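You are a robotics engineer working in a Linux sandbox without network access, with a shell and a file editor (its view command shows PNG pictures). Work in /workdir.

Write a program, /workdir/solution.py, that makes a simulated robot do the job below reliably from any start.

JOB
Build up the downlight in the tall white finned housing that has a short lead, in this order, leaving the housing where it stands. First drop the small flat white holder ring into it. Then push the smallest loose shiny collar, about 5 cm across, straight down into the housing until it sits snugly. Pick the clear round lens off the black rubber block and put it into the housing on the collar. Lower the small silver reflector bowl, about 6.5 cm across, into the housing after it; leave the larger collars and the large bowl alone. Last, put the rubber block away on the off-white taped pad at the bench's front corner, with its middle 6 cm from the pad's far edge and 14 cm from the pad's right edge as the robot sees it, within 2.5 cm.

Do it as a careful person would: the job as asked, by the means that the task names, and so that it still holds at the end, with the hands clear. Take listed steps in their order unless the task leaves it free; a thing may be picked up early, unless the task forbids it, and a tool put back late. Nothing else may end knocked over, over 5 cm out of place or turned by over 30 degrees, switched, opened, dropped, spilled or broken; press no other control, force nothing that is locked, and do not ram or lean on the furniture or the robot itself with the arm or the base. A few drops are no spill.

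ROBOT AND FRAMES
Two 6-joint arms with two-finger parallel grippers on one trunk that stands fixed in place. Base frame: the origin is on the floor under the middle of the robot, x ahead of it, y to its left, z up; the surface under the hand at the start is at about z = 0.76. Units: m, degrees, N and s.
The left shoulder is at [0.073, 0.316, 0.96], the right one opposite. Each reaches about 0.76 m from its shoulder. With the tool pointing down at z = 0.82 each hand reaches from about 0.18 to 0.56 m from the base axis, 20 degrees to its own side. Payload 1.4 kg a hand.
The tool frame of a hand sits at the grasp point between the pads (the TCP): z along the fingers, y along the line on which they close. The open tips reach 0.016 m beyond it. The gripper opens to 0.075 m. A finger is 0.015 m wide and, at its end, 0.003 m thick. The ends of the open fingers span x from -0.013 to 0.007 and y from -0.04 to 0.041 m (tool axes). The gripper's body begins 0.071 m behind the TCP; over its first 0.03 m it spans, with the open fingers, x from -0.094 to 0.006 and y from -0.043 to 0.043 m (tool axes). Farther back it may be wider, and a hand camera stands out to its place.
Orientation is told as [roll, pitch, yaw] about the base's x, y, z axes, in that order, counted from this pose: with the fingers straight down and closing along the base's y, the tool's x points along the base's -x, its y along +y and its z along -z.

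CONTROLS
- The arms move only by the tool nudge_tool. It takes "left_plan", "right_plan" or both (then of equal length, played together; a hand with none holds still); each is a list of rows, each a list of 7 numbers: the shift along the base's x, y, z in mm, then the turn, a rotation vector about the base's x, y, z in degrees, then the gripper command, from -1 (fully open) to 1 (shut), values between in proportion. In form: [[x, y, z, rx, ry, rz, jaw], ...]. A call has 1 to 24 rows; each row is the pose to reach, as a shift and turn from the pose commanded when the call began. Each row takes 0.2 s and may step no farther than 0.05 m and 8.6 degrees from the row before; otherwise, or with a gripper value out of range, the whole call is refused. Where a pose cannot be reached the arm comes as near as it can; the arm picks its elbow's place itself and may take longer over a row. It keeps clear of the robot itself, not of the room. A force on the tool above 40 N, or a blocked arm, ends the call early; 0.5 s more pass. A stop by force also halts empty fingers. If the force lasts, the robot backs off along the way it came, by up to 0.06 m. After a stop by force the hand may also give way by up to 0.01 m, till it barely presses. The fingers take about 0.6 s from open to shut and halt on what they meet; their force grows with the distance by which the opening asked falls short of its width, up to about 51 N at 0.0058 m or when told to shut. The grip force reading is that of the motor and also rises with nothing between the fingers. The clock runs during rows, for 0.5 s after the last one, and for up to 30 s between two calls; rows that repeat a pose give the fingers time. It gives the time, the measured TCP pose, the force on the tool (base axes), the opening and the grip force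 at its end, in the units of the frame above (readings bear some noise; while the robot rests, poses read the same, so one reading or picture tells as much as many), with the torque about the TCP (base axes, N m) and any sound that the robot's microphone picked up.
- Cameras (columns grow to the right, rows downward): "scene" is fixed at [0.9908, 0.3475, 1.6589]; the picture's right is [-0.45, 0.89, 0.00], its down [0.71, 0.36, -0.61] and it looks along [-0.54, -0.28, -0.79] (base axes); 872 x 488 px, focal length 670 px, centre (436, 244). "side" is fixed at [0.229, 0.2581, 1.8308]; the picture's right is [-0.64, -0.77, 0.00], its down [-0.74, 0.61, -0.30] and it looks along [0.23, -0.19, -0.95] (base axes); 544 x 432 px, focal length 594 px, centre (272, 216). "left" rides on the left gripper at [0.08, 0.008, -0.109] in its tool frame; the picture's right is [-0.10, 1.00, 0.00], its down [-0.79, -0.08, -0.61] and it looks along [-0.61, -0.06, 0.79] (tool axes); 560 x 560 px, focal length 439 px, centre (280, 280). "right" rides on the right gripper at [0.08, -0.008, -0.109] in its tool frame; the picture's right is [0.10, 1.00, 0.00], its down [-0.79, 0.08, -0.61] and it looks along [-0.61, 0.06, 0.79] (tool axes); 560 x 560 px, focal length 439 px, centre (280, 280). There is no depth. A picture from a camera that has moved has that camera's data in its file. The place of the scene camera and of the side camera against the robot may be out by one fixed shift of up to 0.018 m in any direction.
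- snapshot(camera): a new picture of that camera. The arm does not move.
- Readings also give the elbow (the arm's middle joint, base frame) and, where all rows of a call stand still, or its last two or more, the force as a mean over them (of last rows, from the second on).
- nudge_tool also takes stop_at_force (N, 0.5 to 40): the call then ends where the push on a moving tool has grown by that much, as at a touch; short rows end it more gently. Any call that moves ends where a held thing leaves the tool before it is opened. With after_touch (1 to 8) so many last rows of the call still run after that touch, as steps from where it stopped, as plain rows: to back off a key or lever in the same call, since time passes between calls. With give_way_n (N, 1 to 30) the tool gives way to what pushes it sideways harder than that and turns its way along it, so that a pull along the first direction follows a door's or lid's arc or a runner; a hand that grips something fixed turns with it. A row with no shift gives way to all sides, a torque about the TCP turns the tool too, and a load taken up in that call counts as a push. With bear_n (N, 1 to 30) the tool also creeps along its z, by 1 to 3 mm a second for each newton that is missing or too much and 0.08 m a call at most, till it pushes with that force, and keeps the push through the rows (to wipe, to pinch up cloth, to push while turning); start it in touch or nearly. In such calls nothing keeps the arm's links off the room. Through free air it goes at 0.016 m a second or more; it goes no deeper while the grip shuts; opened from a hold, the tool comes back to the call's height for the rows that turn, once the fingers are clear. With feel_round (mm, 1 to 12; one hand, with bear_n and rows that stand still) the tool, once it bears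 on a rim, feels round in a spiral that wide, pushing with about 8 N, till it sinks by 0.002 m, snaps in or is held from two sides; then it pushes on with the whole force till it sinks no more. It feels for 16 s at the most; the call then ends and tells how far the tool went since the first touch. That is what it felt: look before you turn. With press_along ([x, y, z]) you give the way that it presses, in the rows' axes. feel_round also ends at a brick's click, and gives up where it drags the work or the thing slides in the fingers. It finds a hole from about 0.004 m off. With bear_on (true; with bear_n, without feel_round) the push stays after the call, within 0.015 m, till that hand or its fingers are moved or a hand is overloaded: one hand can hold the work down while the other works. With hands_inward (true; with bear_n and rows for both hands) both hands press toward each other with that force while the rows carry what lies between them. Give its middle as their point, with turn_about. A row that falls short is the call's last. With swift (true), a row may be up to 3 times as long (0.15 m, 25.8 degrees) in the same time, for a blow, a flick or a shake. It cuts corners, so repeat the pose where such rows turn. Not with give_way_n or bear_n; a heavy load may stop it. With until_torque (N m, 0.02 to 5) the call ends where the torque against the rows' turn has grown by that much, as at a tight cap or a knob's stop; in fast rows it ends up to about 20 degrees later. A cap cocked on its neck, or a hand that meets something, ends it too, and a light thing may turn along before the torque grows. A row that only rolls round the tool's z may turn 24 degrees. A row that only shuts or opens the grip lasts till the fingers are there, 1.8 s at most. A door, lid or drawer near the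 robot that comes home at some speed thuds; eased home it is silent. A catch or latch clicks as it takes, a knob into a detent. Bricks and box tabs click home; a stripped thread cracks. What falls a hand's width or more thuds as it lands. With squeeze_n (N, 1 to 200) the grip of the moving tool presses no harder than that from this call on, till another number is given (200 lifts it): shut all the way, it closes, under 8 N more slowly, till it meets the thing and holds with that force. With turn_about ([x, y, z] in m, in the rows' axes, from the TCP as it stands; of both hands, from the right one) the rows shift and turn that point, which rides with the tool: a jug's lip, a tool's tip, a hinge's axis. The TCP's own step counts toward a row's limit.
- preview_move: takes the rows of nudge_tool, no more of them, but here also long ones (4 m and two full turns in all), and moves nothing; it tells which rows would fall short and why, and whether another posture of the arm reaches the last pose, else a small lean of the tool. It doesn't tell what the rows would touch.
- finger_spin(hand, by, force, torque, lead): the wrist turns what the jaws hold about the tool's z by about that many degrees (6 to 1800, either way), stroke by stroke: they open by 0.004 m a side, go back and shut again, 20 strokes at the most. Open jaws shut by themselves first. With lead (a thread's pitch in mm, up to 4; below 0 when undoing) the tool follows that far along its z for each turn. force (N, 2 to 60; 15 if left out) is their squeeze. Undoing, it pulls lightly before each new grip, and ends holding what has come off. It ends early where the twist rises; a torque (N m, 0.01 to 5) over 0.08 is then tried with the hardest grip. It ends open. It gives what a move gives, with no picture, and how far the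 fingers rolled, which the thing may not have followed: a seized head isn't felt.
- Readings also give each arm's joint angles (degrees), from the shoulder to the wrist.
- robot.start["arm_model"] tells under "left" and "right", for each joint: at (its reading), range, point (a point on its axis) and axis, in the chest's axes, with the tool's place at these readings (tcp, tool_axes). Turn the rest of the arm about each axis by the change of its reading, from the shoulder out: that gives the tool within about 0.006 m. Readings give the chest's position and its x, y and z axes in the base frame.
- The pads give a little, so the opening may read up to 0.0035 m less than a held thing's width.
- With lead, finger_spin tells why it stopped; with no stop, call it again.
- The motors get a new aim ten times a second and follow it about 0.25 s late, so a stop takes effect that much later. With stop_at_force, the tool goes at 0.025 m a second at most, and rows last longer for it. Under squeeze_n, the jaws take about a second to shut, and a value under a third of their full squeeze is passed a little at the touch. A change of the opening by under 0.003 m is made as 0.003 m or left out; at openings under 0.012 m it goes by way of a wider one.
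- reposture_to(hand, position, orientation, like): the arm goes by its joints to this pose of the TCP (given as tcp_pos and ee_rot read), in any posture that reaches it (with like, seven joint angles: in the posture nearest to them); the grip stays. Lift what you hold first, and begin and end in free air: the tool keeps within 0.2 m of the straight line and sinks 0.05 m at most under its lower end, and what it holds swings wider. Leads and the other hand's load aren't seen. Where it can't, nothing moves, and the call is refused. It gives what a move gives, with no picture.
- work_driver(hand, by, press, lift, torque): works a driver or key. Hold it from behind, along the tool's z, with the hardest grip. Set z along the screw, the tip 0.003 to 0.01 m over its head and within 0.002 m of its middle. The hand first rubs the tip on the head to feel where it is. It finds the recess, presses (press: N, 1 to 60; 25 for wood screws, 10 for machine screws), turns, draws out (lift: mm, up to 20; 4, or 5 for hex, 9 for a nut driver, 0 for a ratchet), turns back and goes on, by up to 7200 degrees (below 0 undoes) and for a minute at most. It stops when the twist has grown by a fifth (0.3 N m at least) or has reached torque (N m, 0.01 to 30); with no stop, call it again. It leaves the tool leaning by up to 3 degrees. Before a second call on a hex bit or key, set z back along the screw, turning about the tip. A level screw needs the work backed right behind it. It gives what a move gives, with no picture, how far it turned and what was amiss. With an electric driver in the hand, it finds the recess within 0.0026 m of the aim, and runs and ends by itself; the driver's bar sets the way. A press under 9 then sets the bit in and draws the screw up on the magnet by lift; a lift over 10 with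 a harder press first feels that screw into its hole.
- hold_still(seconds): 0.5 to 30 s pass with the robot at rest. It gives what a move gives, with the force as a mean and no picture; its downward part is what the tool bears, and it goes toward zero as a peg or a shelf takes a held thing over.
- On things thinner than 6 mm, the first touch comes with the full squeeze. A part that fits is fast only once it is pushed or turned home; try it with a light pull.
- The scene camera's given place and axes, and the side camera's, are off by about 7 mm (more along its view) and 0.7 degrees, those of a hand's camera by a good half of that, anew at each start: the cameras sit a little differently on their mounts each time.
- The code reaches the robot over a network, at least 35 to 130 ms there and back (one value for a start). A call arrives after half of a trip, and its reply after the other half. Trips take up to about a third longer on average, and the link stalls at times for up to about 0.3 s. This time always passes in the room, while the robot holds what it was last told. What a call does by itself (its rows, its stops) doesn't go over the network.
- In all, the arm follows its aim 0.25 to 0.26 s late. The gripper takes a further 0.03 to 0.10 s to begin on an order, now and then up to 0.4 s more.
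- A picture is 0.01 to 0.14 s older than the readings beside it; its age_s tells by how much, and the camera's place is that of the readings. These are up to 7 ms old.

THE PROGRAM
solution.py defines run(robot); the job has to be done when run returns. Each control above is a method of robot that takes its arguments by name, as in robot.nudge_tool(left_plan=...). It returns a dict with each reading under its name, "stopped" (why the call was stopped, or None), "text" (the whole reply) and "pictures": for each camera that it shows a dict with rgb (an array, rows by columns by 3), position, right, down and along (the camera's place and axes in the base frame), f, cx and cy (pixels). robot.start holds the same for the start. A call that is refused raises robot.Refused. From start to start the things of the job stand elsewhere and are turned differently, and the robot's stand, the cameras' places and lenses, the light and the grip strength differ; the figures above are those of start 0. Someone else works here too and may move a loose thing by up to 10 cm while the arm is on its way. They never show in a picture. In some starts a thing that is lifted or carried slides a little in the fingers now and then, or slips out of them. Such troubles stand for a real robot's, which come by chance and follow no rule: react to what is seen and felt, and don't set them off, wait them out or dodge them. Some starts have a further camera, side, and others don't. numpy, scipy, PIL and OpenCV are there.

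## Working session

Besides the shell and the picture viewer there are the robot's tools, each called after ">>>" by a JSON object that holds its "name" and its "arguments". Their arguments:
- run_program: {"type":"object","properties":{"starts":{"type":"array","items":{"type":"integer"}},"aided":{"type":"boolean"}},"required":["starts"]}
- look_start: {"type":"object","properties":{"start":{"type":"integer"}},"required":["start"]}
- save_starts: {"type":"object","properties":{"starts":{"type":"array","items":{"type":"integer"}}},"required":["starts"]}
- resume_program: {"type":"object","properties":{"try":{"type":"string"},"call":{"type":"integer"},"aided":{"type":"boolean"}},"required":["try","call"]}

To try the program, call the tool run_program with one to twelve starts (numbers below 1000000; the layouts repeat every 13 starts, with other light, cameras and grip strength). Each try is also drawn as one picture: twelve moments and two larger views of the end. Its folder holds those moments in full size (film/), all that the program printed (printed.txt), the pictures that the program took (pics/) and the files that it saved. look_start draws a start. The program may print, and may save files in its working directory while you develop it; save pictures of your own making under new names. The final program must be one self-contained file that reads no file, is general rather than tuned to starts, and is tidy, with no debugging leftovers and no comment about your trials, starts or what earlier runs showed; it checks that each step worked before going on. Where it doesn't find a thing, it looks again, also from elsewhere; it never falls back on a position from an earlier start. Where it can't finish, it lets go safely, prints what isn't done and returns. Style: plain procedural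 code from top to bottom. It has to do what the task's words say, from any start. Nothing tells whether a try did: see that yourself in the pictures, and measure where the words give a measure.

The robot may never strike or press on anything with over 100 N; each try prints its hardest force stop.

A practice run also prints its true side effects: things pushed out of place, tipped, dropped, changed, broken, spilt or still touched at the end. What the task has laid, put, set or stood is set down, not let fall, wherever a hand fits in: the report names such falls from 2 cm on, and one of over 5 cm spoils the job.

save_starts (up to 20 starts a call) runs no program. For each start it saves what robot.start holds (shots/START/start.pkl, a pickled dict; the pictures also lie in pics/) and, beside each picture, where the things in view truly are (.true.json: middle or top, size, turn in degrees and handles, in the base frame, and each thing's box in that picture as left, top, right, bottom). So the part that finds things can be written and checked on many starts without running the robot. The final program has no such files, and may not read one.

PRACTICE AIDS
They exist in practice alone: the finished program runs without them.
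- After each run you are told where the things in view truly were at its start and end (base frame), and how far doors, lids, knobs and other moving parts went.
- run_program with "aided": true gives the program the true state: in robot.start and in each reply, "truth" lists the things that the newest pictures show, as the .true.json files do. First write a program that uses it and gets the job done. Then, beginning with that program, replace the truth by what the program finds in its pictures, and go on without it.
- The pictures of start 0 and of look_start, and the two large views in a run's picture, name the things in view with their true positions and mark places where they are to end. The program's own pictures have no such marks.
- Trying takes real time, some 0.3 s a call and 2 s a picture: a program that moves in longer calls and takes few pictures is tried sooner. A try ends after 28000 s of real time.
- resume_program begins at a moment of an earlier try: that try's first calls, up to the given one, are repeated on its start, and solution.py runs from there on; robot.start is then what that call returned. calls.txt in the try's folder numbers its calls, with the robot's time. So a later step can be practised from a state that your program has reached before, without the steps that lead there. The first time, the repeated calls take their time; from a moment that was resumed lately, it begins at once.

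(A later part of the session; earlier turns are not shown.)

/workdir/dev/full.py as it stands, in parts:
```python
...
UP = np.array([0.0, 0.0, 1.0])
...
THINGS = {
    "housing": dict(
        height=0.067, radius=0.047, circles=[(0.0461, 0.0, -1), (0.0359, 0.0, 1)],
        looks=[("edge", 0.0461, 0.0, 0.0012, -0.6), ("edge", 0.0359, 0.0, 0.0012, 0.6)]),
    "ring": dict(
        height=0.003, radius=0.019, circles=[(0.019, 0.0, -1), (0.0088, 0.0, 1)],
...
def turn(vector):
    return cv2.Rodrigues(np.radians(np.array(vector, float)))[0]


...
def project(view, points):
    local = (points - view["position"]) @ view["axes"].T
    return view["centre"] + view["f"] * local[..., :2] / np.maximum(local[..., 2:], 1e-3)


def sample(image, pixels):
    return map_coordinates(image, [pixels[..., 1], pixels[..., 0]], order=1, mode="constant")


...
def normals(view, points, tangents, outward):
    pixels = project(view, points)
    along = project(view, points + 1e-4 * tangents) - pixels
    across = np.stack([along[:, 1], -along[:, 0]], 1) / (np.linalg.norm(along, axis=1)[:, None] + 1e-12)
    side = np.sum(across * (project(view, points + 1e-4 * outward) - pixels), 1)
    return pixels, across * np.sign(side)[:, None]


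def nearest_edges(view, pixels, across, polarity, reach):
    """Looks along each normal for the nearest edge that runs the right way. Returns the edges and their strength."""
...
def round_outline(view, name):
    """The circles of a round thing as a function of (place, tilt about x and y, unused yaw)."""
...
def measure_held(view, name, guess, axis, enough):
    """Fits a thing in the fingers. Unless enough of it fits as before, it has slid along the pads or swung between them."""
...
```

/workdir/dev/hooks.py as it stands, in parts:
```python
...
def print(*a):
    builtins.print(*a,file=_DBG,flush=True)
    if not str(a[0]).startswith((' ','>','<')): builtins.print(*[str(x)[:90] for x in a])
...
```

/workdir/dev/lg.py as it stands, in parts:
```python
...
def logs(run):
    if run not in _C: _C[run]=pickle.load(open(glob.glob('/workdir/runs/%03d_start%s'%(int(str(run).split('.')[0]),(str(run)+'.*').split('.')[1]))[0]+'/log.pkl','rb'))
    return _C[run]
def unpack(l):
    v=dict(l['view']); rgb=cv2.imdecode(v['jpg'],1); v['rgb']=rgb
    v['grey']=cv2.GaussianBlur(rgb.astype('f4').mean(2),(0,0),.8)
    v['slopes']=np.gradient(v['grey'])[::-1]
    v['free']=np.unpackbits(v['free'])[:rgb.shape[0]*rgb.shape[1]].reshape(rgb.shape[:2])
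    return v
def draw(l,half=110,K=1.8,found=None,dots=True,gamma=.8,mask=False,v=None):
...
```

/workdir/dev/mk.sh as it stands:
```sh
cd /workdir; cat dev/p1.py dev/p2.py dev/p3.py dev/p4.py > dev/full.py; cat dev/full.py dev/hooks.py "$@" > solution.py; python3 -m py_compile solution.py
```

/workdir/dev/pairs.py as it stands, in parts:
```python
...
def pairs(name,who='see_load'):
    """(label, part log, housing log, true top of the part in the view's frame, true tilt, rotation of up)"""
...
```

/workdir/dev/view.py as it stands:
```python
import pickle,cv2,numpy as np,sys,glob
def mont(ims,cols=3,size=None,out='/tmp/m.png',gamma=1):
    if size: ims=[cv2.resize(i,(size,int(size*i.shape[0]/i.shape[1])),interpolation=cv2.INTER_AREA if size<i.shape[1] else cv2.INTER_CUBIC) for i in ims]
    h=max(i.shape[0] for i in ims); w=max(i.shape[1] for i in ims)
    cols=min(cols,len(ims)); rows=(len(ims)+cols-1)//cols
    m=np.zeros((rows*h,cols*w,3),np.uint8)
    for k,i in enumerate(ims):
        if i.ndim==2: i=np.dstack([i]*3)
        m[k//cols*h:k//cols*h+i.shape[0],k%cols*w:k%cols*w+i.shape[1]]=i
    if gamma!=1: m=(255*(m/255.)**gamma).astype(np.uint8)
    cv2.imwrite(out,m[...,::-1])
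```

View /workdir/start0/pics/000_scene.png

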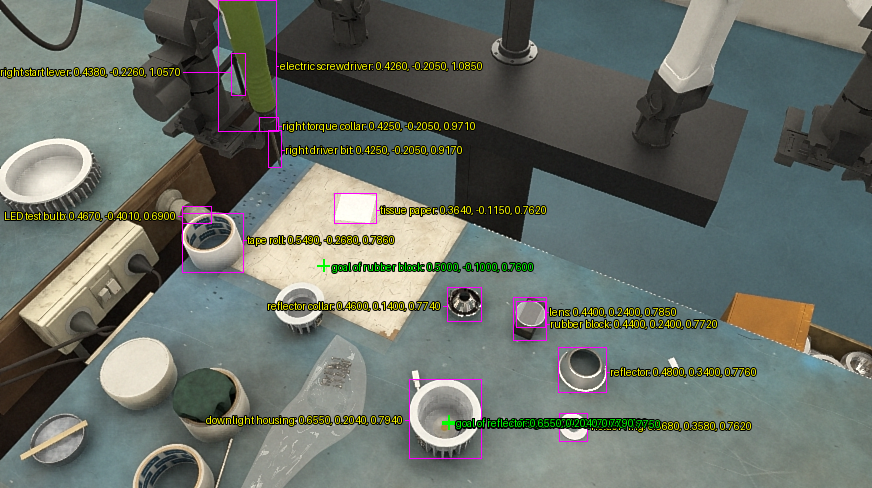

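```bash
cd /workdir; grep -n "STOPPED" runs/027_start3/dbg.txt | cut -c1-200; awk '/STOPPED/{exit} {print}' runs/027_start3/dbg.txt | tail -32 | sed 's/^ *//; s/  */ /g; s/\[ /[/g' | cut -c1-170; grep -A3 STOPPED runs/027_start3/dbg.txt | sed 's/^ *//; s/  */ /g; s/\[ /[/g' | cut -c1-170; cat runs/027_start3/printed.txt | head -20
```

```text
202:  STOPPED reposture_to stopped (left hand): the force on the tool passed its limit at 334 N (the readings are from after the stop); the commanded pose is now the measured one 
. 164 move<_run tip [375.4 233.6 785.8] F [-0.9 -1.1 2.6] gap 33.3/0 H [467 103 794] t0 ref-H [-90 133] bot 761 t4
release reflector top [376.2 233.5 794.8] off [0.9 -0.1 9. ]
TRUE [('reflector', [0.377, 0.236, 0.78], 4, [0.761, 0.799]), ('housing', [0.467, 0.103, 0.794], 0, [0.76, 0.828])]
. 165 gap>20.0 tip [375. 233.8 785.3] F [-1.1 -0.6 2.4] gap 19.8/0 H [467 103 794] t0 ref-H [-91 133] bot 760 t0
TRUE [('reflector', [0.376, 0.236, 0.776], 0, [0.76, 0.793]), ('housing', [0.467, 0.103, 0.794], 0, [0.76, 0.828])]
. 166 move<rise tip [379.1 232.7 879.7] F [-0.1 0.2 -0.7] gap 19.8/0 H [467 103 794] t0 ref-H [-91 133] bot 760 t0
> locate ['reflector'] t=193.8 call=166
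. 169 move<travel tip [401.1 117.9 888.9] F [-4.3 3.8 -0.7] gap 19.8/0 H [467 103 794] t0 ref-H [-91 133] bot 760 t0
. 170 move<travel tip [422.4 4.3 899.1] F [-5.7 5.2 -1.7] gap 19.8/0 H [467 103 794] t0 ref-H [-91 133] bot 760 t0
. 171 move<travel tip [447.4 -110.5 912.5] F [-9.1 11.3 -3.9] gap 19.8/0 H [467 103 794] t0 ref-H [-91 133] bot 760 t0
[12] confirm reflector [521.7 -199.3 778.3] d [15.7 -25.3 -6.7] tilt [-0.1 0. ] q 0.26 err [145.7 -435.3 -6.7]
. 173 move<travel tip [408.3 17.7 921.9] F [6.9 -5.8 2.5] gap 19.8/0 H [467 103 794] t0 ref-H [-91 133] bot 760 t0
. 174 move<travel tip [370.1 143.5 927.9] F [5.1 -2.9 1. ] gap 19.8/0 H [467 103 794] t0 ref-H [-91 133] bot 760 t0
. 175 move<travel tip [330.3 268.4 933.6] F [6.3 -1.2 2.1] gap 19.8/0 H [467 103 794] t0 ref-H [-91 133] bot 760 t0
[13] confirm reflector [377.1 241.1 787.9] d [-2.4 0.1 2.9] tilt [1.2 -1. ] q 0.98 err [1.1 5.1 2.9]
> take ['reflector', 23] t=202.4 call=176
. 177 gap>52.0 tip [330. 268.5 934. ] F [3.1 -0.2 0.5] gap 51.9/0 H [467 103 794] t0 ref-H [-91 133] bot 760 t0
. 178 move<travel tip [375.1 238.8 875.7] F [5. -0.8 0.7] gap 51.9/0 H [467 103 794] t0 ref-H [-91 133] bot 760 t0
. 179 move<travel tip [374.2 238.2 823.6] F [0.4 2. 2.8] gap 51.9/0 H [467 103 794] t0 ref-H [-91 133] bot 760 t0
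[14] confirm reflector [374.7 232.5 791.9] d [0.4 -5.2 4. ] tilt [-0.3 -0.2] q 0.93 err [-1.3 -3.5 6.9]
. 181 gap>20.0 tip [373.6 238.6 823. ] F [-0.7 0.3 2.3] gap 19.8/0 H [467 103 794] t0 ref-H [-91 133] bot 760 t0
. 182 move<take tip [373.3 233.3 800.9] F [4.2 0.5 -0.7] gap 19.8/0 H [467 103 794] t0 ref-H [-91 133] bot 760 t0
[15] confirm reflector [374.1 232.4 791.6] d [-0.4 -0.3 -0.2] tilt [0.3 0.1] q 0.98 err [-1.9 -3.6 6.6]
. 184 move<take tip [373.1 232.3 780. ] F [-0.1 1.1 2.5] gap 19.8/0 H [467 103 794] t0 ref-H [-91 133] bot 760 t0
. 185 gap>40.0 tip [373.6 232.4 780.2] F [0.8 1.6 2.1] gap 31.8/0 H [467 103 794] t0 ref-H [-91 133] bot 760 t0
. 186 move<take tip [372.3 232.3 799.6] F [0.9 1.3 -3.7] gap 31.8/0 H [467 103 794] t0 ref-H [-93 134] bot 778 t1
. 190 move<_run tip [373.3 234.8 794. ] F [1.3 1.1 2.6] gap 32.7/0 H [467 103 794] t0 ref-H [-91 137] bot 767 t10
. 191 trim<_run tip [370.9 236. 783.2] F [-7.4 1.3 11.1] gap 32.4/0 H [467 103 794] t0 ref-H [-94 138] bot 758 t11
. 192 move<_run tip [372.7 234.3 793. ] F [1.4 0.5 -2.7] gap 32.4/0 H [467 103 794] t0 ref-H [-92 137] bot 766 t10
. 194 move<_run tip [373.9 231.9 794.8] F [4.1 -2.1 -2.6] gap 32.4/0 H [467 103 794] t0 ref-H [-92 132] bot 774 t0
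> lower_till_borne [] t=235.9 call=194
. 195 move<lower_till_borne tip [373.6 231.9 785.4] F [-1.6 0.5 2.9] gap 32.4/0 H [467 103 794] t0 ref-H [-92 132] bot 765 t0
STOPPED reposture_to stopped (left hand): the force on the tool passed its limit at 334 N (the readings are from after the stop); the commanded pose is now the measured o
. 196 trim<lower_till_borne tip [432.2 229.7 818.4] F [-3.3 0.7 2. ] gap 25.8/0 H [467 103 794] t0 ref-H [1017 210] bot 506 t25
< raised lower_till_borne RuntimeError('stopped (left hand): the force on the tool passed its limit at 334 N (the readings are from after the stop); the commanded pose is
release reflector top [430.1 229.2 829.6] off [-2.1 -0.5 11.2]
n15 d7.5 out0: 33.0/t0/z2 wait 33.3/t0/z2 |roll 33.9/t10/z4 33.9/t10/z3 |p+ 33.9/t8/z6 33.9/t6/z4 |p- 34.2/t1/z-1 34.2/t1/z-3
n4 d7.5 out0: 33.3/t1/z2 wait 33.3/t1/z2 |roll 33.3/t9/z5 33.3/t9/z3 |p+ 33.3/t9/z6 33.3/t8/z5 |p- 33.3/t4/z1 33.3/t4/z-1
n200 d7.5 out0: 33.3/t0/z2 wait 33.3/t0/z2 |roll 33.3/t10/z6 33.3/t10/z4 |p+ 33.3/t9/z7 33.3/t8/z5 |p- 33.3/t5/z1 33.3/t5/z1
n4 d11.0 out0: 31.8/t1/z4 wait 32.7/t0/z4 |roll 32.4/t11/z8 32.4/t10/z6 X stopped (left hand): the force on the to
n15 d11.0 out0:  X it found no way there; nothing moved
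calls 261 pics 68 real 271 s cpu 25
Traceback (most recent call last):
  File "solution.py", line 1132, in run
    try: _run(_Count(robot))
         ~~~~^^^^^^^^^^^^^^^
  File "solution.py", line 1171, in _run
    builtins.print(s); release(arm,THINGS['reflector']['grip'][1]); rise(arm)
                       ~~~~~~~^^^^^^^^^^^^^^^^^^^^^^^^^^^^^^^^^^^^
  File "solution.py", line 1107, in release
    load=arm['load']; print('  release',load['name'],'top',load_top(arm)*1e3,'off',tip_pose(arm)[1]@load['offset']*1e3); _truth(arm,load['name']); _release(arm,gap); _truth(arm,load['name'])
                                        ~~~~^^^^^^^^
```

```bash
cd /workdir; sh dev/mk.sh; python3 dev/lg.py "26.4:80,84,90 26.5:80,84,90" "dict(half=170,K=1.2,cols=3,dots=True,mask=False)"; python3 - <<'E'
import sys; sys.path.insert(0,'dev')
from lg import *
for r in ('26.2','26.3','26.4','26.5','26.7'):
    print(r,[(i,round(l['found']['quality'],2)) for i,l in enumerate(logs(r)) if l['name']=='reflector'])
E
```

```text
26.2 [(77, np.float64(0.91)), (78, np.float64(0.99)), (79, np.float64(0.96)), (80, np.float64(0.85)), (81, np.float64(0.82)), (83, np.float64(0.68)), (85, np.float64(0.53)), (87, np.float64(0.68)), (89, np.float64(0.59)), (92, np.float64(0.52))]
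26.3 [(40, np.float64(0.89)), (41, np.float64(0.95)), (42, np.float64(0.98)), (43, np.float64(0.78)), (44, np.float64(0.82)), (46, np.float64(0.71)), (48, np.float64(0.69)), (51, np.float64(0.54))]
26.4 [(67, np.float64(0.91)), (68, np.float64(0.93)), (69, np.float64(0.97)), (70, np.float64(0.73)), (71, np.float64(0.59)), (73, np.float64(0.67)), (75, np.float64(0.49)), (77, np.float64(0.69)), (79, np.float64(0.71)), (81, np.float64(0.72)), (83, np.float64(0.67)), (85, np.float64(0.8)), (87, np.float64(0.56)), (89, np.float64(0.61)), (91, np.float64(0.63)), (93, np.float64(0.32)), (94, np.float64(0.91)), (95, np.float64(0.99)), (96, np.float64(0.96)), (97, np.float64(0.74)), (98, np.float64(0.79)), (100, np.float64(0.51)), (103, np.float64(0.68))]
26.5 [(73, np.float64(0.98)), (74, np.float64(0.97)), (75, np.float64(0.97)), (76, np.float64(0.81)), (77, np.float64(0.69)), (79, np.float64(0.43)), (80, np.float64(0.98)), (81, np.float64(0.99)), (82, np.float64(0.96)), (83, np.float64(0.78)), (84, np.float64(0.71)), (86, np.float64(0.7)), (88, np.float64(0.64)), (90, np.float64(0.75)), (92, np.float64(0.79)), (94, np.float64(0.69)), (97, np.float64(0.62))]
26.7 [(57, np.float64(0.9)), (58, np.float64(0.99)), (59, np.float64(0.98)), (60, np.float64(0.94)), (61, np.float64(0.63)), (63, np.float64(0.74)), (65, np.float64(0.56)), (67, np.float64(0.71)), (69, np.float64(0.66)), (71, np.float64(0.64)), (74, np.float64(0.6))]
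```

```bash
cd /workdir; python3 dev/lg.py "26.2:85 26.3:46 26.4:79 26.5:88 26.7:67 25.6:91" "dict(half=190,K=1.25,cols=3,dots=False,mask=False,gamma=.7)"
```

```text
(no output)
```

View /tmp/m.png

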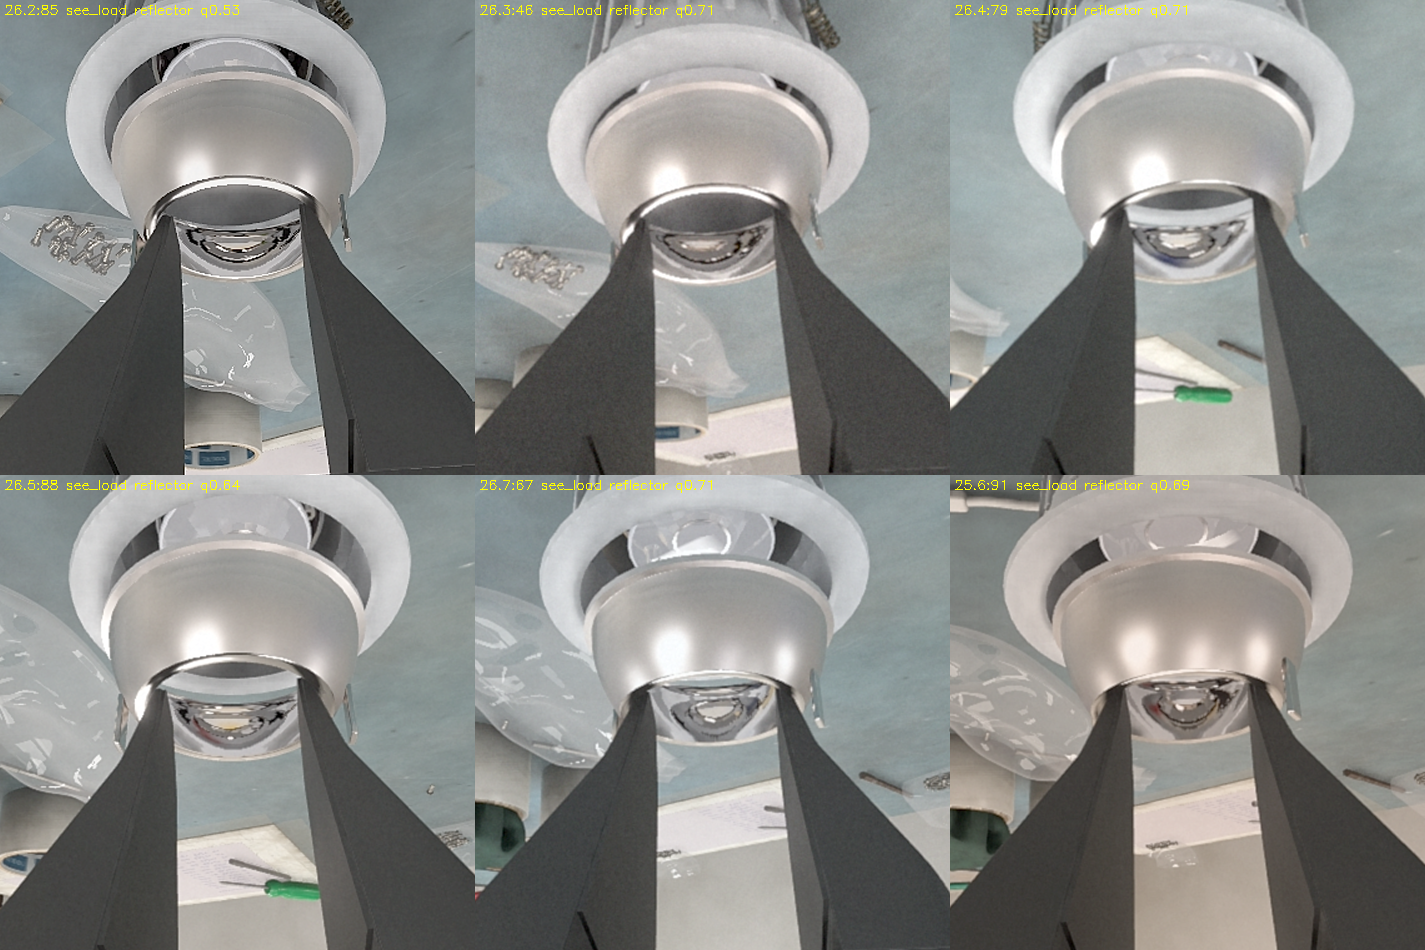

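```bash
cd /workdir; cat > dev/t6.py <<'E'
from pairs import *
P={p[0]:p for p in pairs('reflector')}
ims=[]
for k in ('26.5:88','26.7:67'):
    lab,l,h,top,t,ht=P[k]; v=unpack(l)
    f=dict(top=top-.008*UP,tilt=ht,yaw=0,quality=0)
    ims.append(draw(l,half=118,K=3.2,found=f,dots=False,gamma=.9,v=v))
mont(ims,cols=2)
E
python3 dev/t6.py
```

```text
(no output)
```

View /tmp/m.png

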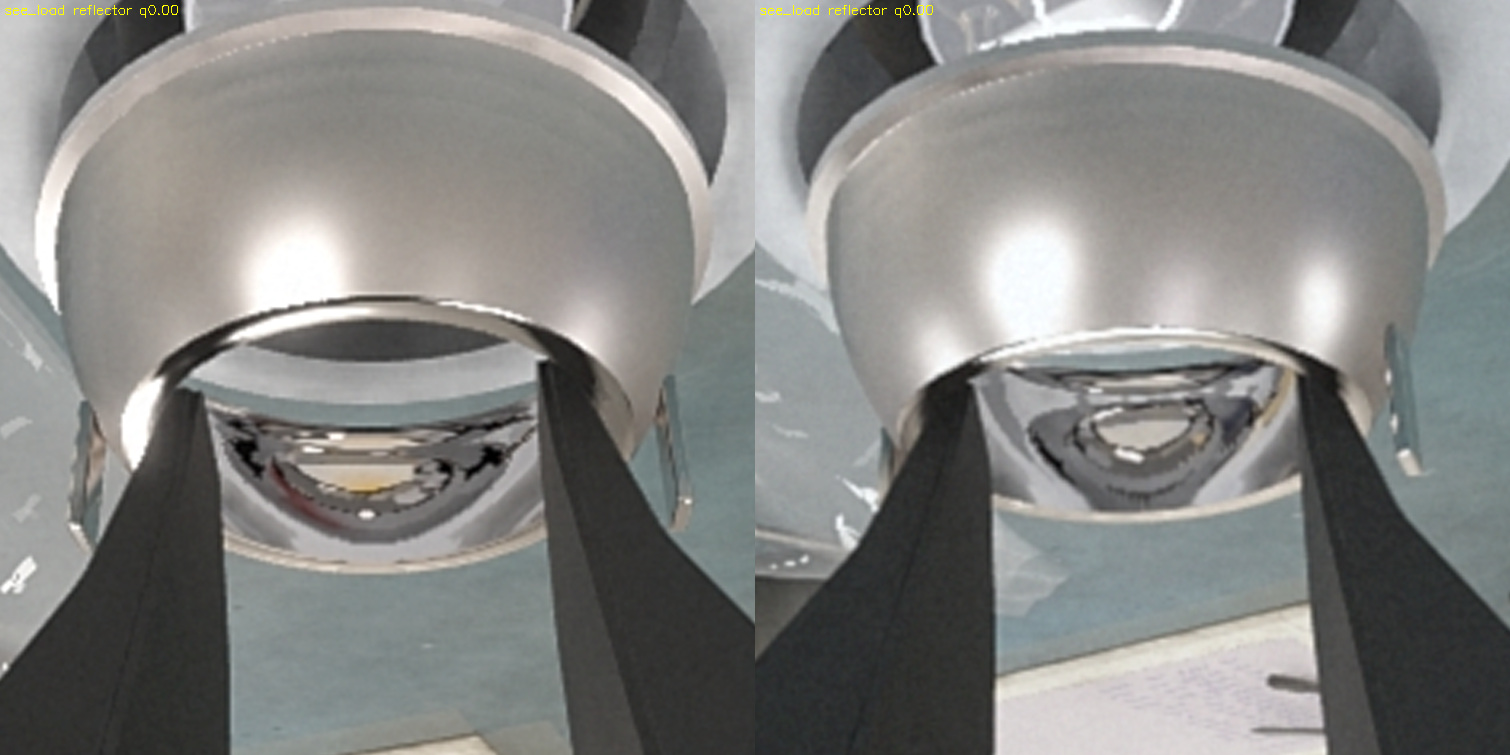

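```bash
cd /workdir; cat > dev/cal.py <<'E'
from pairs import *
import full
def data(name,maxtilt=2,who='see_load',per=3):
    out=[];cnt={}
    for lab,l,h,top,t,ht in pairs(name,who):
        if (t or 0)>maxtilt: continue
        r=lab.split(':')[0]; cnt[r]=cnt.get(r,0)+1
        if cnt[r]>per: continue
        v=unpack(l); v['slopes']=[s.astype('f4') for s in v['slopes']]
        out.append(dict(lab=lab,v=v,true=np.r_[top,ht[:2],0],x=np.r_[top,ht[:2],0],l=l,t=t))
    return out
def frame(d):
    s=d['true'][:3]-d['v']['position']; s[2]=0; s/=np.linalg.norm(s); return np.array([s,np.cross(UP,s),UP])
def calib(name,D,circles,fix=(),iters=(4,3,2.5,2,2,1.5,1.5),sig=.0008,sc=.001):
    C=np.array([c[:2] for c in circles],float); pol=[c[2] for c in circles]; K=len(C); C0=C.copy()
    def setc(C): THINGS[name]['circles']=[(a,b,p) for (a,b),p in zip(C,pol)]
    sp=np.array([sig,sig,sig,1.5,1.5,1])
    for reach in iters:
        S=np.eye(2*K)/sc**2; g=-(C-C0).ravel()/sc**2
        for k in fix: S[k,k]+=1e12
        keep=[]; stat=np.zeros((K,4))
        for d in D:
            v=d['v']; setc(C); o=round_outline(v,name); pts,tan,out,p,vis=o(d['x']); px,ac=normals(v,pts,tan,out)
            seen=vis&(sample(v['free'],px)>0); e,st=nearest_edges(v,px,ac,p,reach); miss=np.sum((px-e)*ac,1)
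            A=np.array([np.sum((project(v,o(d['x']+.01*s)[0])-px)*ac,1) for s in np.diag(sp)]).T/.01
            B=[]
            for k in range(2*K):
                c=C.copy().ravel(); c[k]+=1e-5; setc(c.reshape(-1,2)); B.append(np.sum((project(v,round_outline(v,name)(d['x'])[0])-px)*ac,1)/1e-5)
            B=np.array(B).T; scale=max(.35,reach/4)
            w=seen*np.clip(st/4-.25,0,1)/(1+(miss/scale)**2)/(3*scale)**2
            H=A.T@(A*w[:,None])+np.eye(6); b=-A.T@(w*miss)-(d['x']-d['true'])/sp; W=A.T@(B*w[:,None])
            S+=B.T@(B*w[:,None])-W.T@np.linalg.solve(H,W); g+=-B.T@(w*miss)-W.T@np.linalg.solve(H,b); keep.append((H,b,W))
            good=seen&(st>2)&(np.abs(miss)<1)
            stat+=np.c_[seen.reshape(K,-1).sum(1),good.reshape(K,-1).sum(1),(good*st).reshape(K,-1).sum(1),(good*miss**2).reshape(K,-1).sum(1)]
        dc=np.linalg.solve(S,g); C=C+dc.reshape(-1,2)
        for d,(H,b,W) in zip(D,keep): d['x']=d['x']+sp*np.linalg.solve(H,b-W@dc)
    setc(C)
    for c,p,s in zip(C,pol,stat): print('  r %.2f h %.2f pol %d seen %.0f good %.2f strength %.1f rms %.2f'%(c[0]*1e3,c[1]*1e3,p,s[0]/len(D),s[1]/s[0],s[2]/s[1],np.sqrt(s[3]/s[1])))
def test(name,D,spread=(.004,.004,.004,3,3,3),verbose=False,noise=.0015):
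    E=[]; rng=np.random.default_rng(0)
    for d in D:
        v=d['v']; F=frame(d); s=d['true'][:3]-v['position']; s/=np.linalg.norm(s)
        g=d['true'].copy(); g[:3]+=s*rng.normal()*noise*1.5+rng.normal(size=3)*noise/2
        f=measure_held(v,name,g[:3],turn(np.r_[g[3:5],0])@UP,1.0)
        lo=min(c[1] for c in THINGS[name]['circles'])
        e=F@(f['top']+lo/2*turn(f['tilt'])@UP-d['true'][:3]-lo/2*turn(np.r_[d['true'][3:5],0])@UP)*1e3
        E.append(np.r_[e,(F@(f['tilt']-np.r_[d['true'][3:5],0]))[:2],f['quality']]); d['f']=f
        if verbose: print(d['lab'],d['t'],E[-1])
    E=np.array(E); print(name,len(E),'mean',E.mean(0),'sd',E.std(0),'minq',E[:,5].min())
    return E
E
cat > dev/t7.py <<'E'
from cal import *
D=data('reflector',per=4)
test('reflector',D)
for cs in ([(.0318,-.0223,1),(.0345,-.0223,-1),(.0213,0,1),(.0232,0,-1)],
           [(.0318,-.0223,1),(.0345,-.0223,-1),(.0345,-.025,0),(.0213,0,1),(.0232,0,-1)],
           [(.0318,-.0223,1),(.0345,-.0223,-1),(.0213,0,0)]):
    THINGS['reflector']['solid']=[(-.0222,.033),(-.021, .0305),(-0.01, 0.028), (0.0, 0.0225)]
    for d in D: d['x']=d['true'].copy()
    calib('reflector',D,cs); E=test('reflector',D,verbose=len(cs)==4)
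E
time python3 dev/t7.py
```

```text
reflector 21 mean [ 1.65  0.08 -0.67  0.58 -2.19  0.71] sd [4.47 0.69 2.34 0.92 2.26 0.08] minq 0.5555555555555556
  r 31.80 h -22.30 pol 1 seen 0 good nan strength nan rms nan
  r 34.34 h -22.17 pol -1 seen 44 good 0.46 strength 23.1 rms 0.41
  r 21.38 h 0.09 pol 1 seen 33 good 0.62 strength 30.7 rms 0.41
  r 23.56 h 0.40 pol -1 seen 36 good 0.52 strength 23.1 rms 0.44
20.6:45 2 [ 4.74  0.47 -2.13  1.64  0.4   0.67]
20.6:52 2 [ 1.36 -0.38 -0.41  3.29 -2.88  0.65]
20.6:62 2 [-0.9   0.08 -0.75  0.52 -2.23  0.77]
20.6:64 2 [ 0.23 -0.32  0.    0.78 -2.    0.64]
21.0:95 2 [-0.36 -0.04  0.96 -1.57  1.34  0.64]
21.6:46 1 [ 0.94 -0.22 -0.13 -0.7  -0.36  0.73]
25.6:75 1 [ 1.21 -0.91 -0.02  2.12  0.98  0.57]
25.6:77 1 [ 2.87 -0.63 -0.8  -0.42  1.57  0.58]
25.6:79 2 [ 3.28 -0.19 -1.3  -0.52  0.73  0.61]
25.6:83 2 [ 1.08  0.25  0.08 -0.01  3.07  0.67]
26.2:81 2 [-0.4   0.41 -0.25  1.46 -0.48  0.7 ]
26.3:44 1 [ 0.84 -0.46  0.    0.53  1.92  0.78]
26.3:46 1 [ 0.99  0.17 -0.   -0.26  0.68  0.85]
26.3:48 1 [ 0.82 -0.49 -0.49 -0.28  0.55  0.87]
26.4:98 2 [-1.01  0.74  0.39  0.06 -1.02  0.88]
26.4:100 2 [ 0.74 -0.34  0.02 -0.2  -0.2   0.68]
26.5:77 1 [-4.54 -0.03  1.89  0.26 -0.71  0.55]
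26.5:88 2 [ 1.09 -0.18  0.42  1.44 -0.62  0.65]
26.5:90 2 [ 1.03  0.06  0.66  2.   -0.7   0.64]
26.5:92 2 [0.51 0.28 0.31 2.27 0.51 0.7 ]
26.7:61 2 [-0.79  0.58  2.03  0.75  0.31  0.56]
reflector 21 mean [ 0.65 -0.05  0.02  0.63  0.04  0.69] sd [1.78 0.41 0.91 1.16 1.38 0.09] minq 0.5517241379310345
  r 31.80 h -22.30 pol 1 seen 0 good nan strength nan rms nan
  r 34.51 h -22.37 pol -1 seen 44 good 0.36 strength 24.7 rms 0.42
  r 34.46 h -24.78 pol 0 seen 34 good 0.38 strength 19.6 rms 0.52
  r 21.30 h 0.11 pol 1 seen 33 good 0.60 strength 30.3 rms 0.42
  r 23.50 h 0.39 pol -1 seen 36 good 0.49 strength 23.4 rms 0.47
reflector 21 mean [ 2.1   0.31 -0.81  0.29 -0.74  0.62] sd [2.06 0.7  1.39 1.45 1.7  0.09] minq 0.4567901234567901
  r 31.80 h -22.30 pol 1 seen 0 good nan strength nan rms nan
  r 34.34 h -22.32 pol -1 seen 44 good 0.47 strength 24.1 rms 0.42
  r 21.56 h 0.05 pol 0 seen 33 good 0.74 strength 29.5 rms 0.35
reflector 21 mean [ 0.46  0.14  0.14  0.24 -1.62  0.66] sd [1.71 0.57 1.59 1.02 3.09 0.06] minq 0.5189873417721519/workdir/dev/cal.py:38: RuntimeWarning: invalid value encountered in scalar divide
  for c,p,s in zip(C,pol,stat): print('  r %.2f h %.2f pol %d seen %.0f good %.2f strength %.1f rms %.2f'%(c[0]*1e3,c[1]*1e3,p,s[0]/len(D),s[1]/s[0],s[2]/s[1],np.sqrt(s[3]/s[1])))

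real	0m8.383s
user	0m7.694s
sys	0m0.887s
```

```bash
cd /workdir; cat > dev/t7.py <<'E'
from cal import *
D=data('reflector',per=4)
for cs in ([(.0318,-.0223,1),(.0345,-.0223,-1),(.0213,0,1),(.0235,0,-1)],
           [(.0318,-.0223,1),(.0213,0,1),(.0235,0,-1)],
           [(.0318,-.0223,1),(.0345,-.0223,-1),(.0213,0,0)]):
    THINGS['reflector']['solid']=[(-.02, .0305),(-0.01, 0.0285), (0.0, 0.0225)]
    for d in D: d['x']=d['true'].copy()
    calib('reflector',D,cs); E=test('reflector',D,verbose=len(cs)==4)
    if len(cs)==4: mont([draw(d['l'],found=d['f'],v=d['v'],half=125,K=1.45) for d in D[::2]][:12],cols=4)
E
time python3 dev/t7.py
```

```text
  r 32.19 h -21.69 pol 1 seen 37 good 0.49 strength 17.8 rms 0.50
  r 34.35 h -22.09 pol -1 seen 43 good 0.46 strength 22.2 rms 0.44
  r 21.37 h 0.12 pol 1 seen 33 good 0.62 strength 31.2 rms 0.41
  r 23.61 h 0.43 pol -1 seen 36 good 0.56 strength 23.3 rms 0.43
20.6:45 2 [ 0.4  -0.78  0.08  2.37  2.36  0.64]
20.6:52 2 [ 0.88 -0.96 -0.25  2.93 -2.71  0.7 ]
20.6:62 2 [-1.07  0.08 -0.69  0.29 -2.22  0.72]
20.6:64 2 [-0.42 -0.39  0.32  0.53 -1.74  0.67]
21.0:95 2 [-0.28  0.09  0.85 -1.84  1.3   0.72]
21.6:46 1 [ 0.46 -0.06  0.03 -0.65 -0.2   0.71]
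25.6:75 1 [ 2.99 -0.08 -0.93  1.    0.34  0.67]
25.6:77 1 [ 2.99 -0.46 -0.99 -0.76  1.29  0.6 ]
25.6:79 2 [ 0.62 -0.43  0.21 -0.23  2.38  0.63]
25.6:83 2 [ 0.53  0.2   0.27 -0.16  3.19  0.64]
26.2:81 2 [-0.7   0.47 -0.05  1.49 -0.45  0.69]
26.3:44 1 [ 0.79 -0.38  0.02  0.64  1.89  0.79]
26.3:46 1 [ 0.8   0.14  0.09 -0.34  0.75  0.83]
26.3:48 1 [ 0.56 -0.48 -0.35 -0.28  0.63  0.85]
26.4:98 2 [-0.9   0.84  0.29 -0.07 -1.12  0.79]
26.4:100 2 [ 0.47 -0.23  0.13 -0.16 -0.18  0.68]
26.5:77 1 [-1.91 -0.2   0.33 -0.41 -1.45  0.69]
26.5:88 2 [ 0.76 -0.14  0.57  1.49 -0.5   0.71]
26.5:90 2 [ 0.78  0.08  0.76  1.96 -0.61  0.7 ]
26.5:92 2 [0.23 0.35 0.44 2.27 0.62 0.75]
26.7:61 2 [0.18 0.99 1.57 0.53 0.13 0.57]
reflector 21 mean [ 0.39 -0.06  0.13  0.5   0.18  0.7 ] sd [1.11 0.47 0.57 1.18 1.52 0.07] minq 0.5695364238410596
  r 32.18 h -21.56 pol 1 seen 38 good 0.50 strength 17.7 rms 0.42
  r 21.28 h 0.18 pol 1 seen 33 good 0.66 strength 31.0 rms 0.43
  r 23.50 h 0.47 pol -1 seen 36 good 0.59 strength 22.8 rms 0.42
reflector 21 mean [ 0.85  0.03 -0.17  0.36 -0.29  0.74] sd [1.62 0.5  0.76 1.23 1.35 0.07] minq 0.6057692307692307
  r 32.20 h -21.69 pol 1 seen 38 good 0.39 strength 17.4 rms 0.50
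  r 34.36 h -22.22 pol -1 seen 43 good 0.46 strength 23.5 rms 0.44
  r 21.46 h 0.04 pol 0 seen 33 good 0.74 strength 28.8 rms 0.35
reflector 21 mean [ 0.39 -0.07  0.15  0.46  0.38  0.68] sd [1.59 0.45 2.31 1.12 2.95 0.08] minq 0.5217391304347826
real	0m6.794s
user	0m6.267s
sys	0m0.739s
```

View /tmp/m.png

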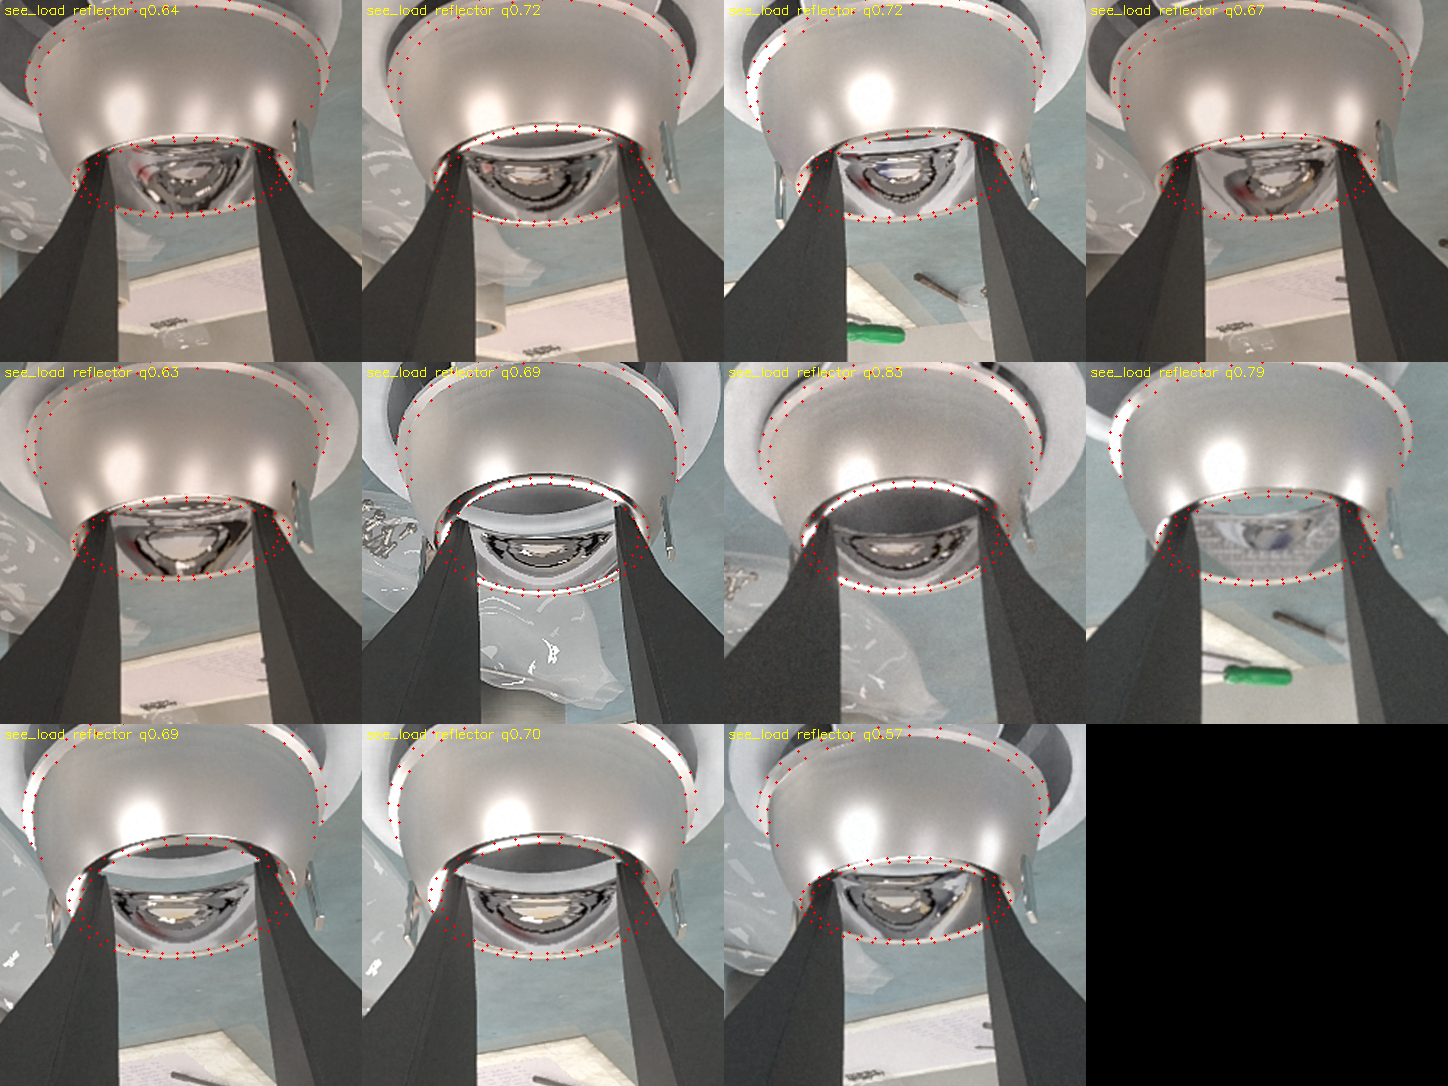

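```bash
cd /workdir; cat > dev/t8.py <<'E'
from cal import *
it=(4,3,2.5,2,2,2,1.5,1.5,1.5,1.5)
D=data('ring',maxtilt=4,per=3); test('ring',D)
calib('ring',D,[(.0187,0,-1),(.0088,0,1)],fix=(1,3),iters=it); test('ring',D,verbose=True)
ims=[draw(d['l'],found=d['f'],v=d['v'],half=75,K=2.4) for d in D[::4]][:4]
D=data('collar',maxtilt=3,per=3); test('collar',D)
calib('collar',D,[(.0249,-.0134,1),(.0259,-.0134,-1),(.0077,0,0)],iters=it); test('collar',D,verbose=True)
ims+=[draw(d['l'],found=d['f'],v=d['v'],half=100,K=1.8,dots=k%2==0) for k,d in enumerate(D[::3])][:8]
D=data('lens',maxtilt=4,per=3); test('lens',D,verbose=True)
mont(ims,cols=4)
E
time python3 dev/t8.py
```

```text
ring 25 mean [ 1.01  0.05 -0.62  0.78 -0.05  0.89] sd [1.62 0.31 0.9  1.07 1.12 0.11] minq 0.628099173553719
  r 18.97 h -0.00 pol -1 seen 49 good 0.77 strength 18.8 rms 0.24
  r 8.82 h 0.00 pol 1 seen 72 good 0.98 strength 22.5 rms 0.21
20.0:5 1 [ 3.68 -0.09 -1.99  0.52 -0.22  0.71]
20.1:9 0 [-2.85 -0.07  1.88  0.4   1.09  0.93]
20.1:11 1 [ 1.2   0.24 -1.05  0.11 -0.3   1.  ]
20.6:5 1 [0.15 0.32 0.96 0.32 0.71 1.  ]
20.6:7 0 [ 3.12  0.51 -1.81  0.13 -0.93  0.83]
20.6:9 0 [ 3.67  0.45 -1.63  0.22 -0.96  0.8 ]
21.6:5 1 [ 1.43 -0.34 -0.69  0.52  0.61  1.  ]
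21.6:7 0 [ 1.11 -0.5  -0.25  0.06 -0.23  1.  ]
21.6:9 0 [ 3.84  0.2  -1.52  0.14 -1.21  0.84]
25.0:5 2 [ 0.54 -0.19 -0.64  0.81  1.28  0.97]
25.0:7 1 [ 1.02 -0.28 -0.52  0.87  0.66  0.76]
25.6:5 1 [-0.25 -0.22  0.3   0.5   0.87  1.  ]
25.6:7 1 [ 1.03  0.22 -0.6  -0.87  0.3   1.  ]
25.6:9 1 [ 3.49 -0.38 -2.   -0.97 -0.43  1.  ]
26.2:10 1 [ 0.95  0.46 -0.66  0.45 -1.57  0.79]
26.2:12 1 [ 0.14  0.19 -0.08  1.13 -0.72  1.  ]
26.3:5 3 [-0.71 -0.08  0.13  3.01 -0.15  0.8 ]
26.3:7 2 [ 0.64 -0.39 -1.11  2.25 -0.05  1.  ]
26.4:5 3 [-0.43  0.22 -0.34  0.52  2.37  0.92]
26.4:7 2 [ 1.07  0.53 -1.07 -0.76  1.26  0.9 ]
26.5:5 1 [ 0.66  0.32 -1.02  1.33 -0.12  0.98]
26.5:7 3 [-0.07  0.32 -0.17  2.49 -1.25  0.78]
26.5:9 3 [-1.58 -0.01  0.79  2.48 -1.14  0.82]
26.7:5 2 [-5.06 -0.27  0.82  1.41 -4.8   0.51]
26.7:7 3 [ 4.04  0.29 -2.07  2.74 -1.15  0.8 ]
ring 25 mean [ 0.83  0.06 -0.57  0.79 -0.24  0.89] sd [2.09 0.31 1.   1.07 1.34 0.12] minq 0.5081967213114754
collar 31 mean [-0.56  0.09  0.48 -0.26 -1.71  0.63] sd [3.13 0.39 1.5  1.25 2.97 0.08] minq 0.45
  r 25.13 h -13.41 pol 1 seen 45 good 0.47 strength 36.7 rms 0.42
  r 26.43 h -12.96 pol -1 seen 39 good 0.10 strength 25.9 rms 0.50
  r 7.88 h 0.06 pol 0 seen 72 good 0.62 strength 19.4 rms 0.42
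20.0:13 1 [-1.22  0.22 -0.05 -0.68 -1.45  0.5 ]
20.0:15 2 [ 1.43  1.12 -0.17  1.28 -5.59  0.53]
20.0:17 2 [ 4.02 -0.55 -1.15 -1.14 -4.92  0.47]
20.1:19 1 [ 3.85  0.41 -2.43 -0.39 -3.6   0.51]
20.1:21 1 [ 0.58 -0.05  0.05 -0.49  0.06  0.5 ]
20.6:17 1 [ 1.22  0.31 -0.14 -1.54 -2.35  0.42]
20.6:19 2 [ 1.84  0.69 -1.   -0.21 -4.12  0.43]
20.6:21 2 [-0.39  0.09 -0.14 -0.41 -3.    0.47]
21.0:22 1 [ 2.41 -0.11 -0.75 -1.95 -4.36  0.53]
21.0:24 3 [-0.02  0.71  0.17  2.91 -0.06  0.5 ]
21.0:28 3 [-3.47  0.31  3.01  2.06  3.97  0.54]
21.6:19 2 [ 0.09 -0.01  0.6  -1.6  -0.96  0.46]
21.6:21 1 [-0.97  0.58  0.8   0.86 -1.93  0.47]
21.6:23 1 [ 0.1   0.63 -0.1   0.2  -0.67  0.48]
25.0:20 2 [ 4.72 -0.26 -1.47 -2.44 -6.08  0.52]
25.0:22 2 [-0.07  1.05 -0.22  1.77 -4.18  0.52]
25.6:20 1 [-5.73  0.47  2.43 -0.03  0.86  0.5 ]
25.6:22 2 [ 3.24 -0.22 -1.75 -0.95 -2.17  0.46]
25.6:26 1 [-4.52  0.41  1.75  0.42 -1.5   0.54]
26.2:33 1 [-0.16  0.29  0.37  0.41  0.03  0.6 ]
26.2:35 1 [ 2.35 -0.34 -1.74  0.32 -1.47  0.58]
26.3:17 1 [-3.67 -0.3   2.2   0.12  2.4   0.44]
26.3:19 3 [ 6.58  0.19 -2.85 -1.89 -0.25  0.48]
26.4:20 1 [ 3.12 -0.09 -0.98 -0.07  0.98  0.56]
26.4:22 2 [ 4.46  0.37 -2.12 -0.21 -4.33  0.38]
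26.4:24 2 [ 1.29  0.34 -0.37 -1.27 -0.91  0.57]
26.5:23 1 [ 2.69 -0.32 -2.18 -0.92 -2.26  0.45]
26.5:25 1 [-0.97  0.17 -0.15  0.02 -0.46  0.52]
26.5:37 1 [ 0.94 -0.23 -0.37 -0.5   1.25  0.63]
26.7:21 1 [ 0.41 -0.38 -0.46 -1.04 -1.6   0.53]
26.7:23 1 [ 0.46  0.14 -0.37 -0.57 -1.66  0.48]
collar 31 mean [ 0.79  0.18 -0.31 -0.26 -1.62  0.5 ] sd [2.71 0.41 1.36 1.17 2.29 0.05] minq 0.3821656050955414
20.6:31 1 [ 0.79 -0.31 -1.07  0.6  -1.02  0.66]
20.6:33 0 [ 5.81  0.72 -5.31  0.14  2.43  0.61]
20.6:35 0 [ 2.34 -0.04 -1.71 -0.16 -1.57  0.7 ]
21.0:43 0 [ 2.57 -0.52 -2.18  0.32 -0.54  0.7 ]
21.0:45 4 [ 3.63 -0.25 -2.51 -0.61  2.38  0.8 ]
21.0:47 3 [ 1.38  0.12 -1.16  0.05  2.15  0.78]
21.6:32 0 [ 4.07  0.38 -2.48  0.06 -1.55  0.66]
21.6:34 1 [ 1.17  0.26 -0.77  0.08  0.13  0.79]
21.6:36 1 [ 4.74  0.21 -4.84 -0.25  2.79  0.69]
25.6:65 0 [ 2.15  0.29 -1.68 -0.09 -0.54  0.82]
26.2:50 1 [-0.12  0.02 -0.65 -0.   -0.23  0.72]
26.2:58 1 [ 0.49  0.24 -1.15 -0.7  -0.27  0.66]
26.2:66 0 [ 4.43 -0.09 -4.2   0.74 -2.03  0.54]
26.3:33 0 [ 1.02 -0.08 -1.06  0.16 -0.63  0.53]
26.3:35 1 [ 0.81  0.05 -1.45 -0.98 -0.79  0.56]
26.4:41 0 [ 1.06 -0.37 -0.97  0.45 -1.09  0.78]
26.4:43 1 [ 0.35  0.05 -0.66 -0.02  0.36  0.78]
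26.4:57 0 [ 2.59  0.35 -1.4  -0.05 -1.55  0.76]
26.5:61 1 [ 3.56  0.02 -2.63  0.31 -0.48  0.59]
26.5:63 2 [ 0.42 -0.33 -0.65  2.06 -0.25  0.73]
26.5:65 2 [ 2.25  0.15 -1.68  1.8  -2.07  0.79]
26.7:38 1 [ 2.03 -0.26  1.64 -0.09  0.02  0.75]
26.7:40 1 [ 3.92  0.45 -3.94  0.82  3.28  0.65]
26.7:48 2 [ 2.98  0.48 -2.51 -0.1   0.62  0.78]
lens 24 mean [ 2.27  0.06 -1.87  0.19 -0.02  0.7 ] sd [1.57 0.3  1.5  0.66 1.52 0.09] minq 0.5275590551181102
real	0m10.400s
user	0m9.484s
sys	0m1.035s
```

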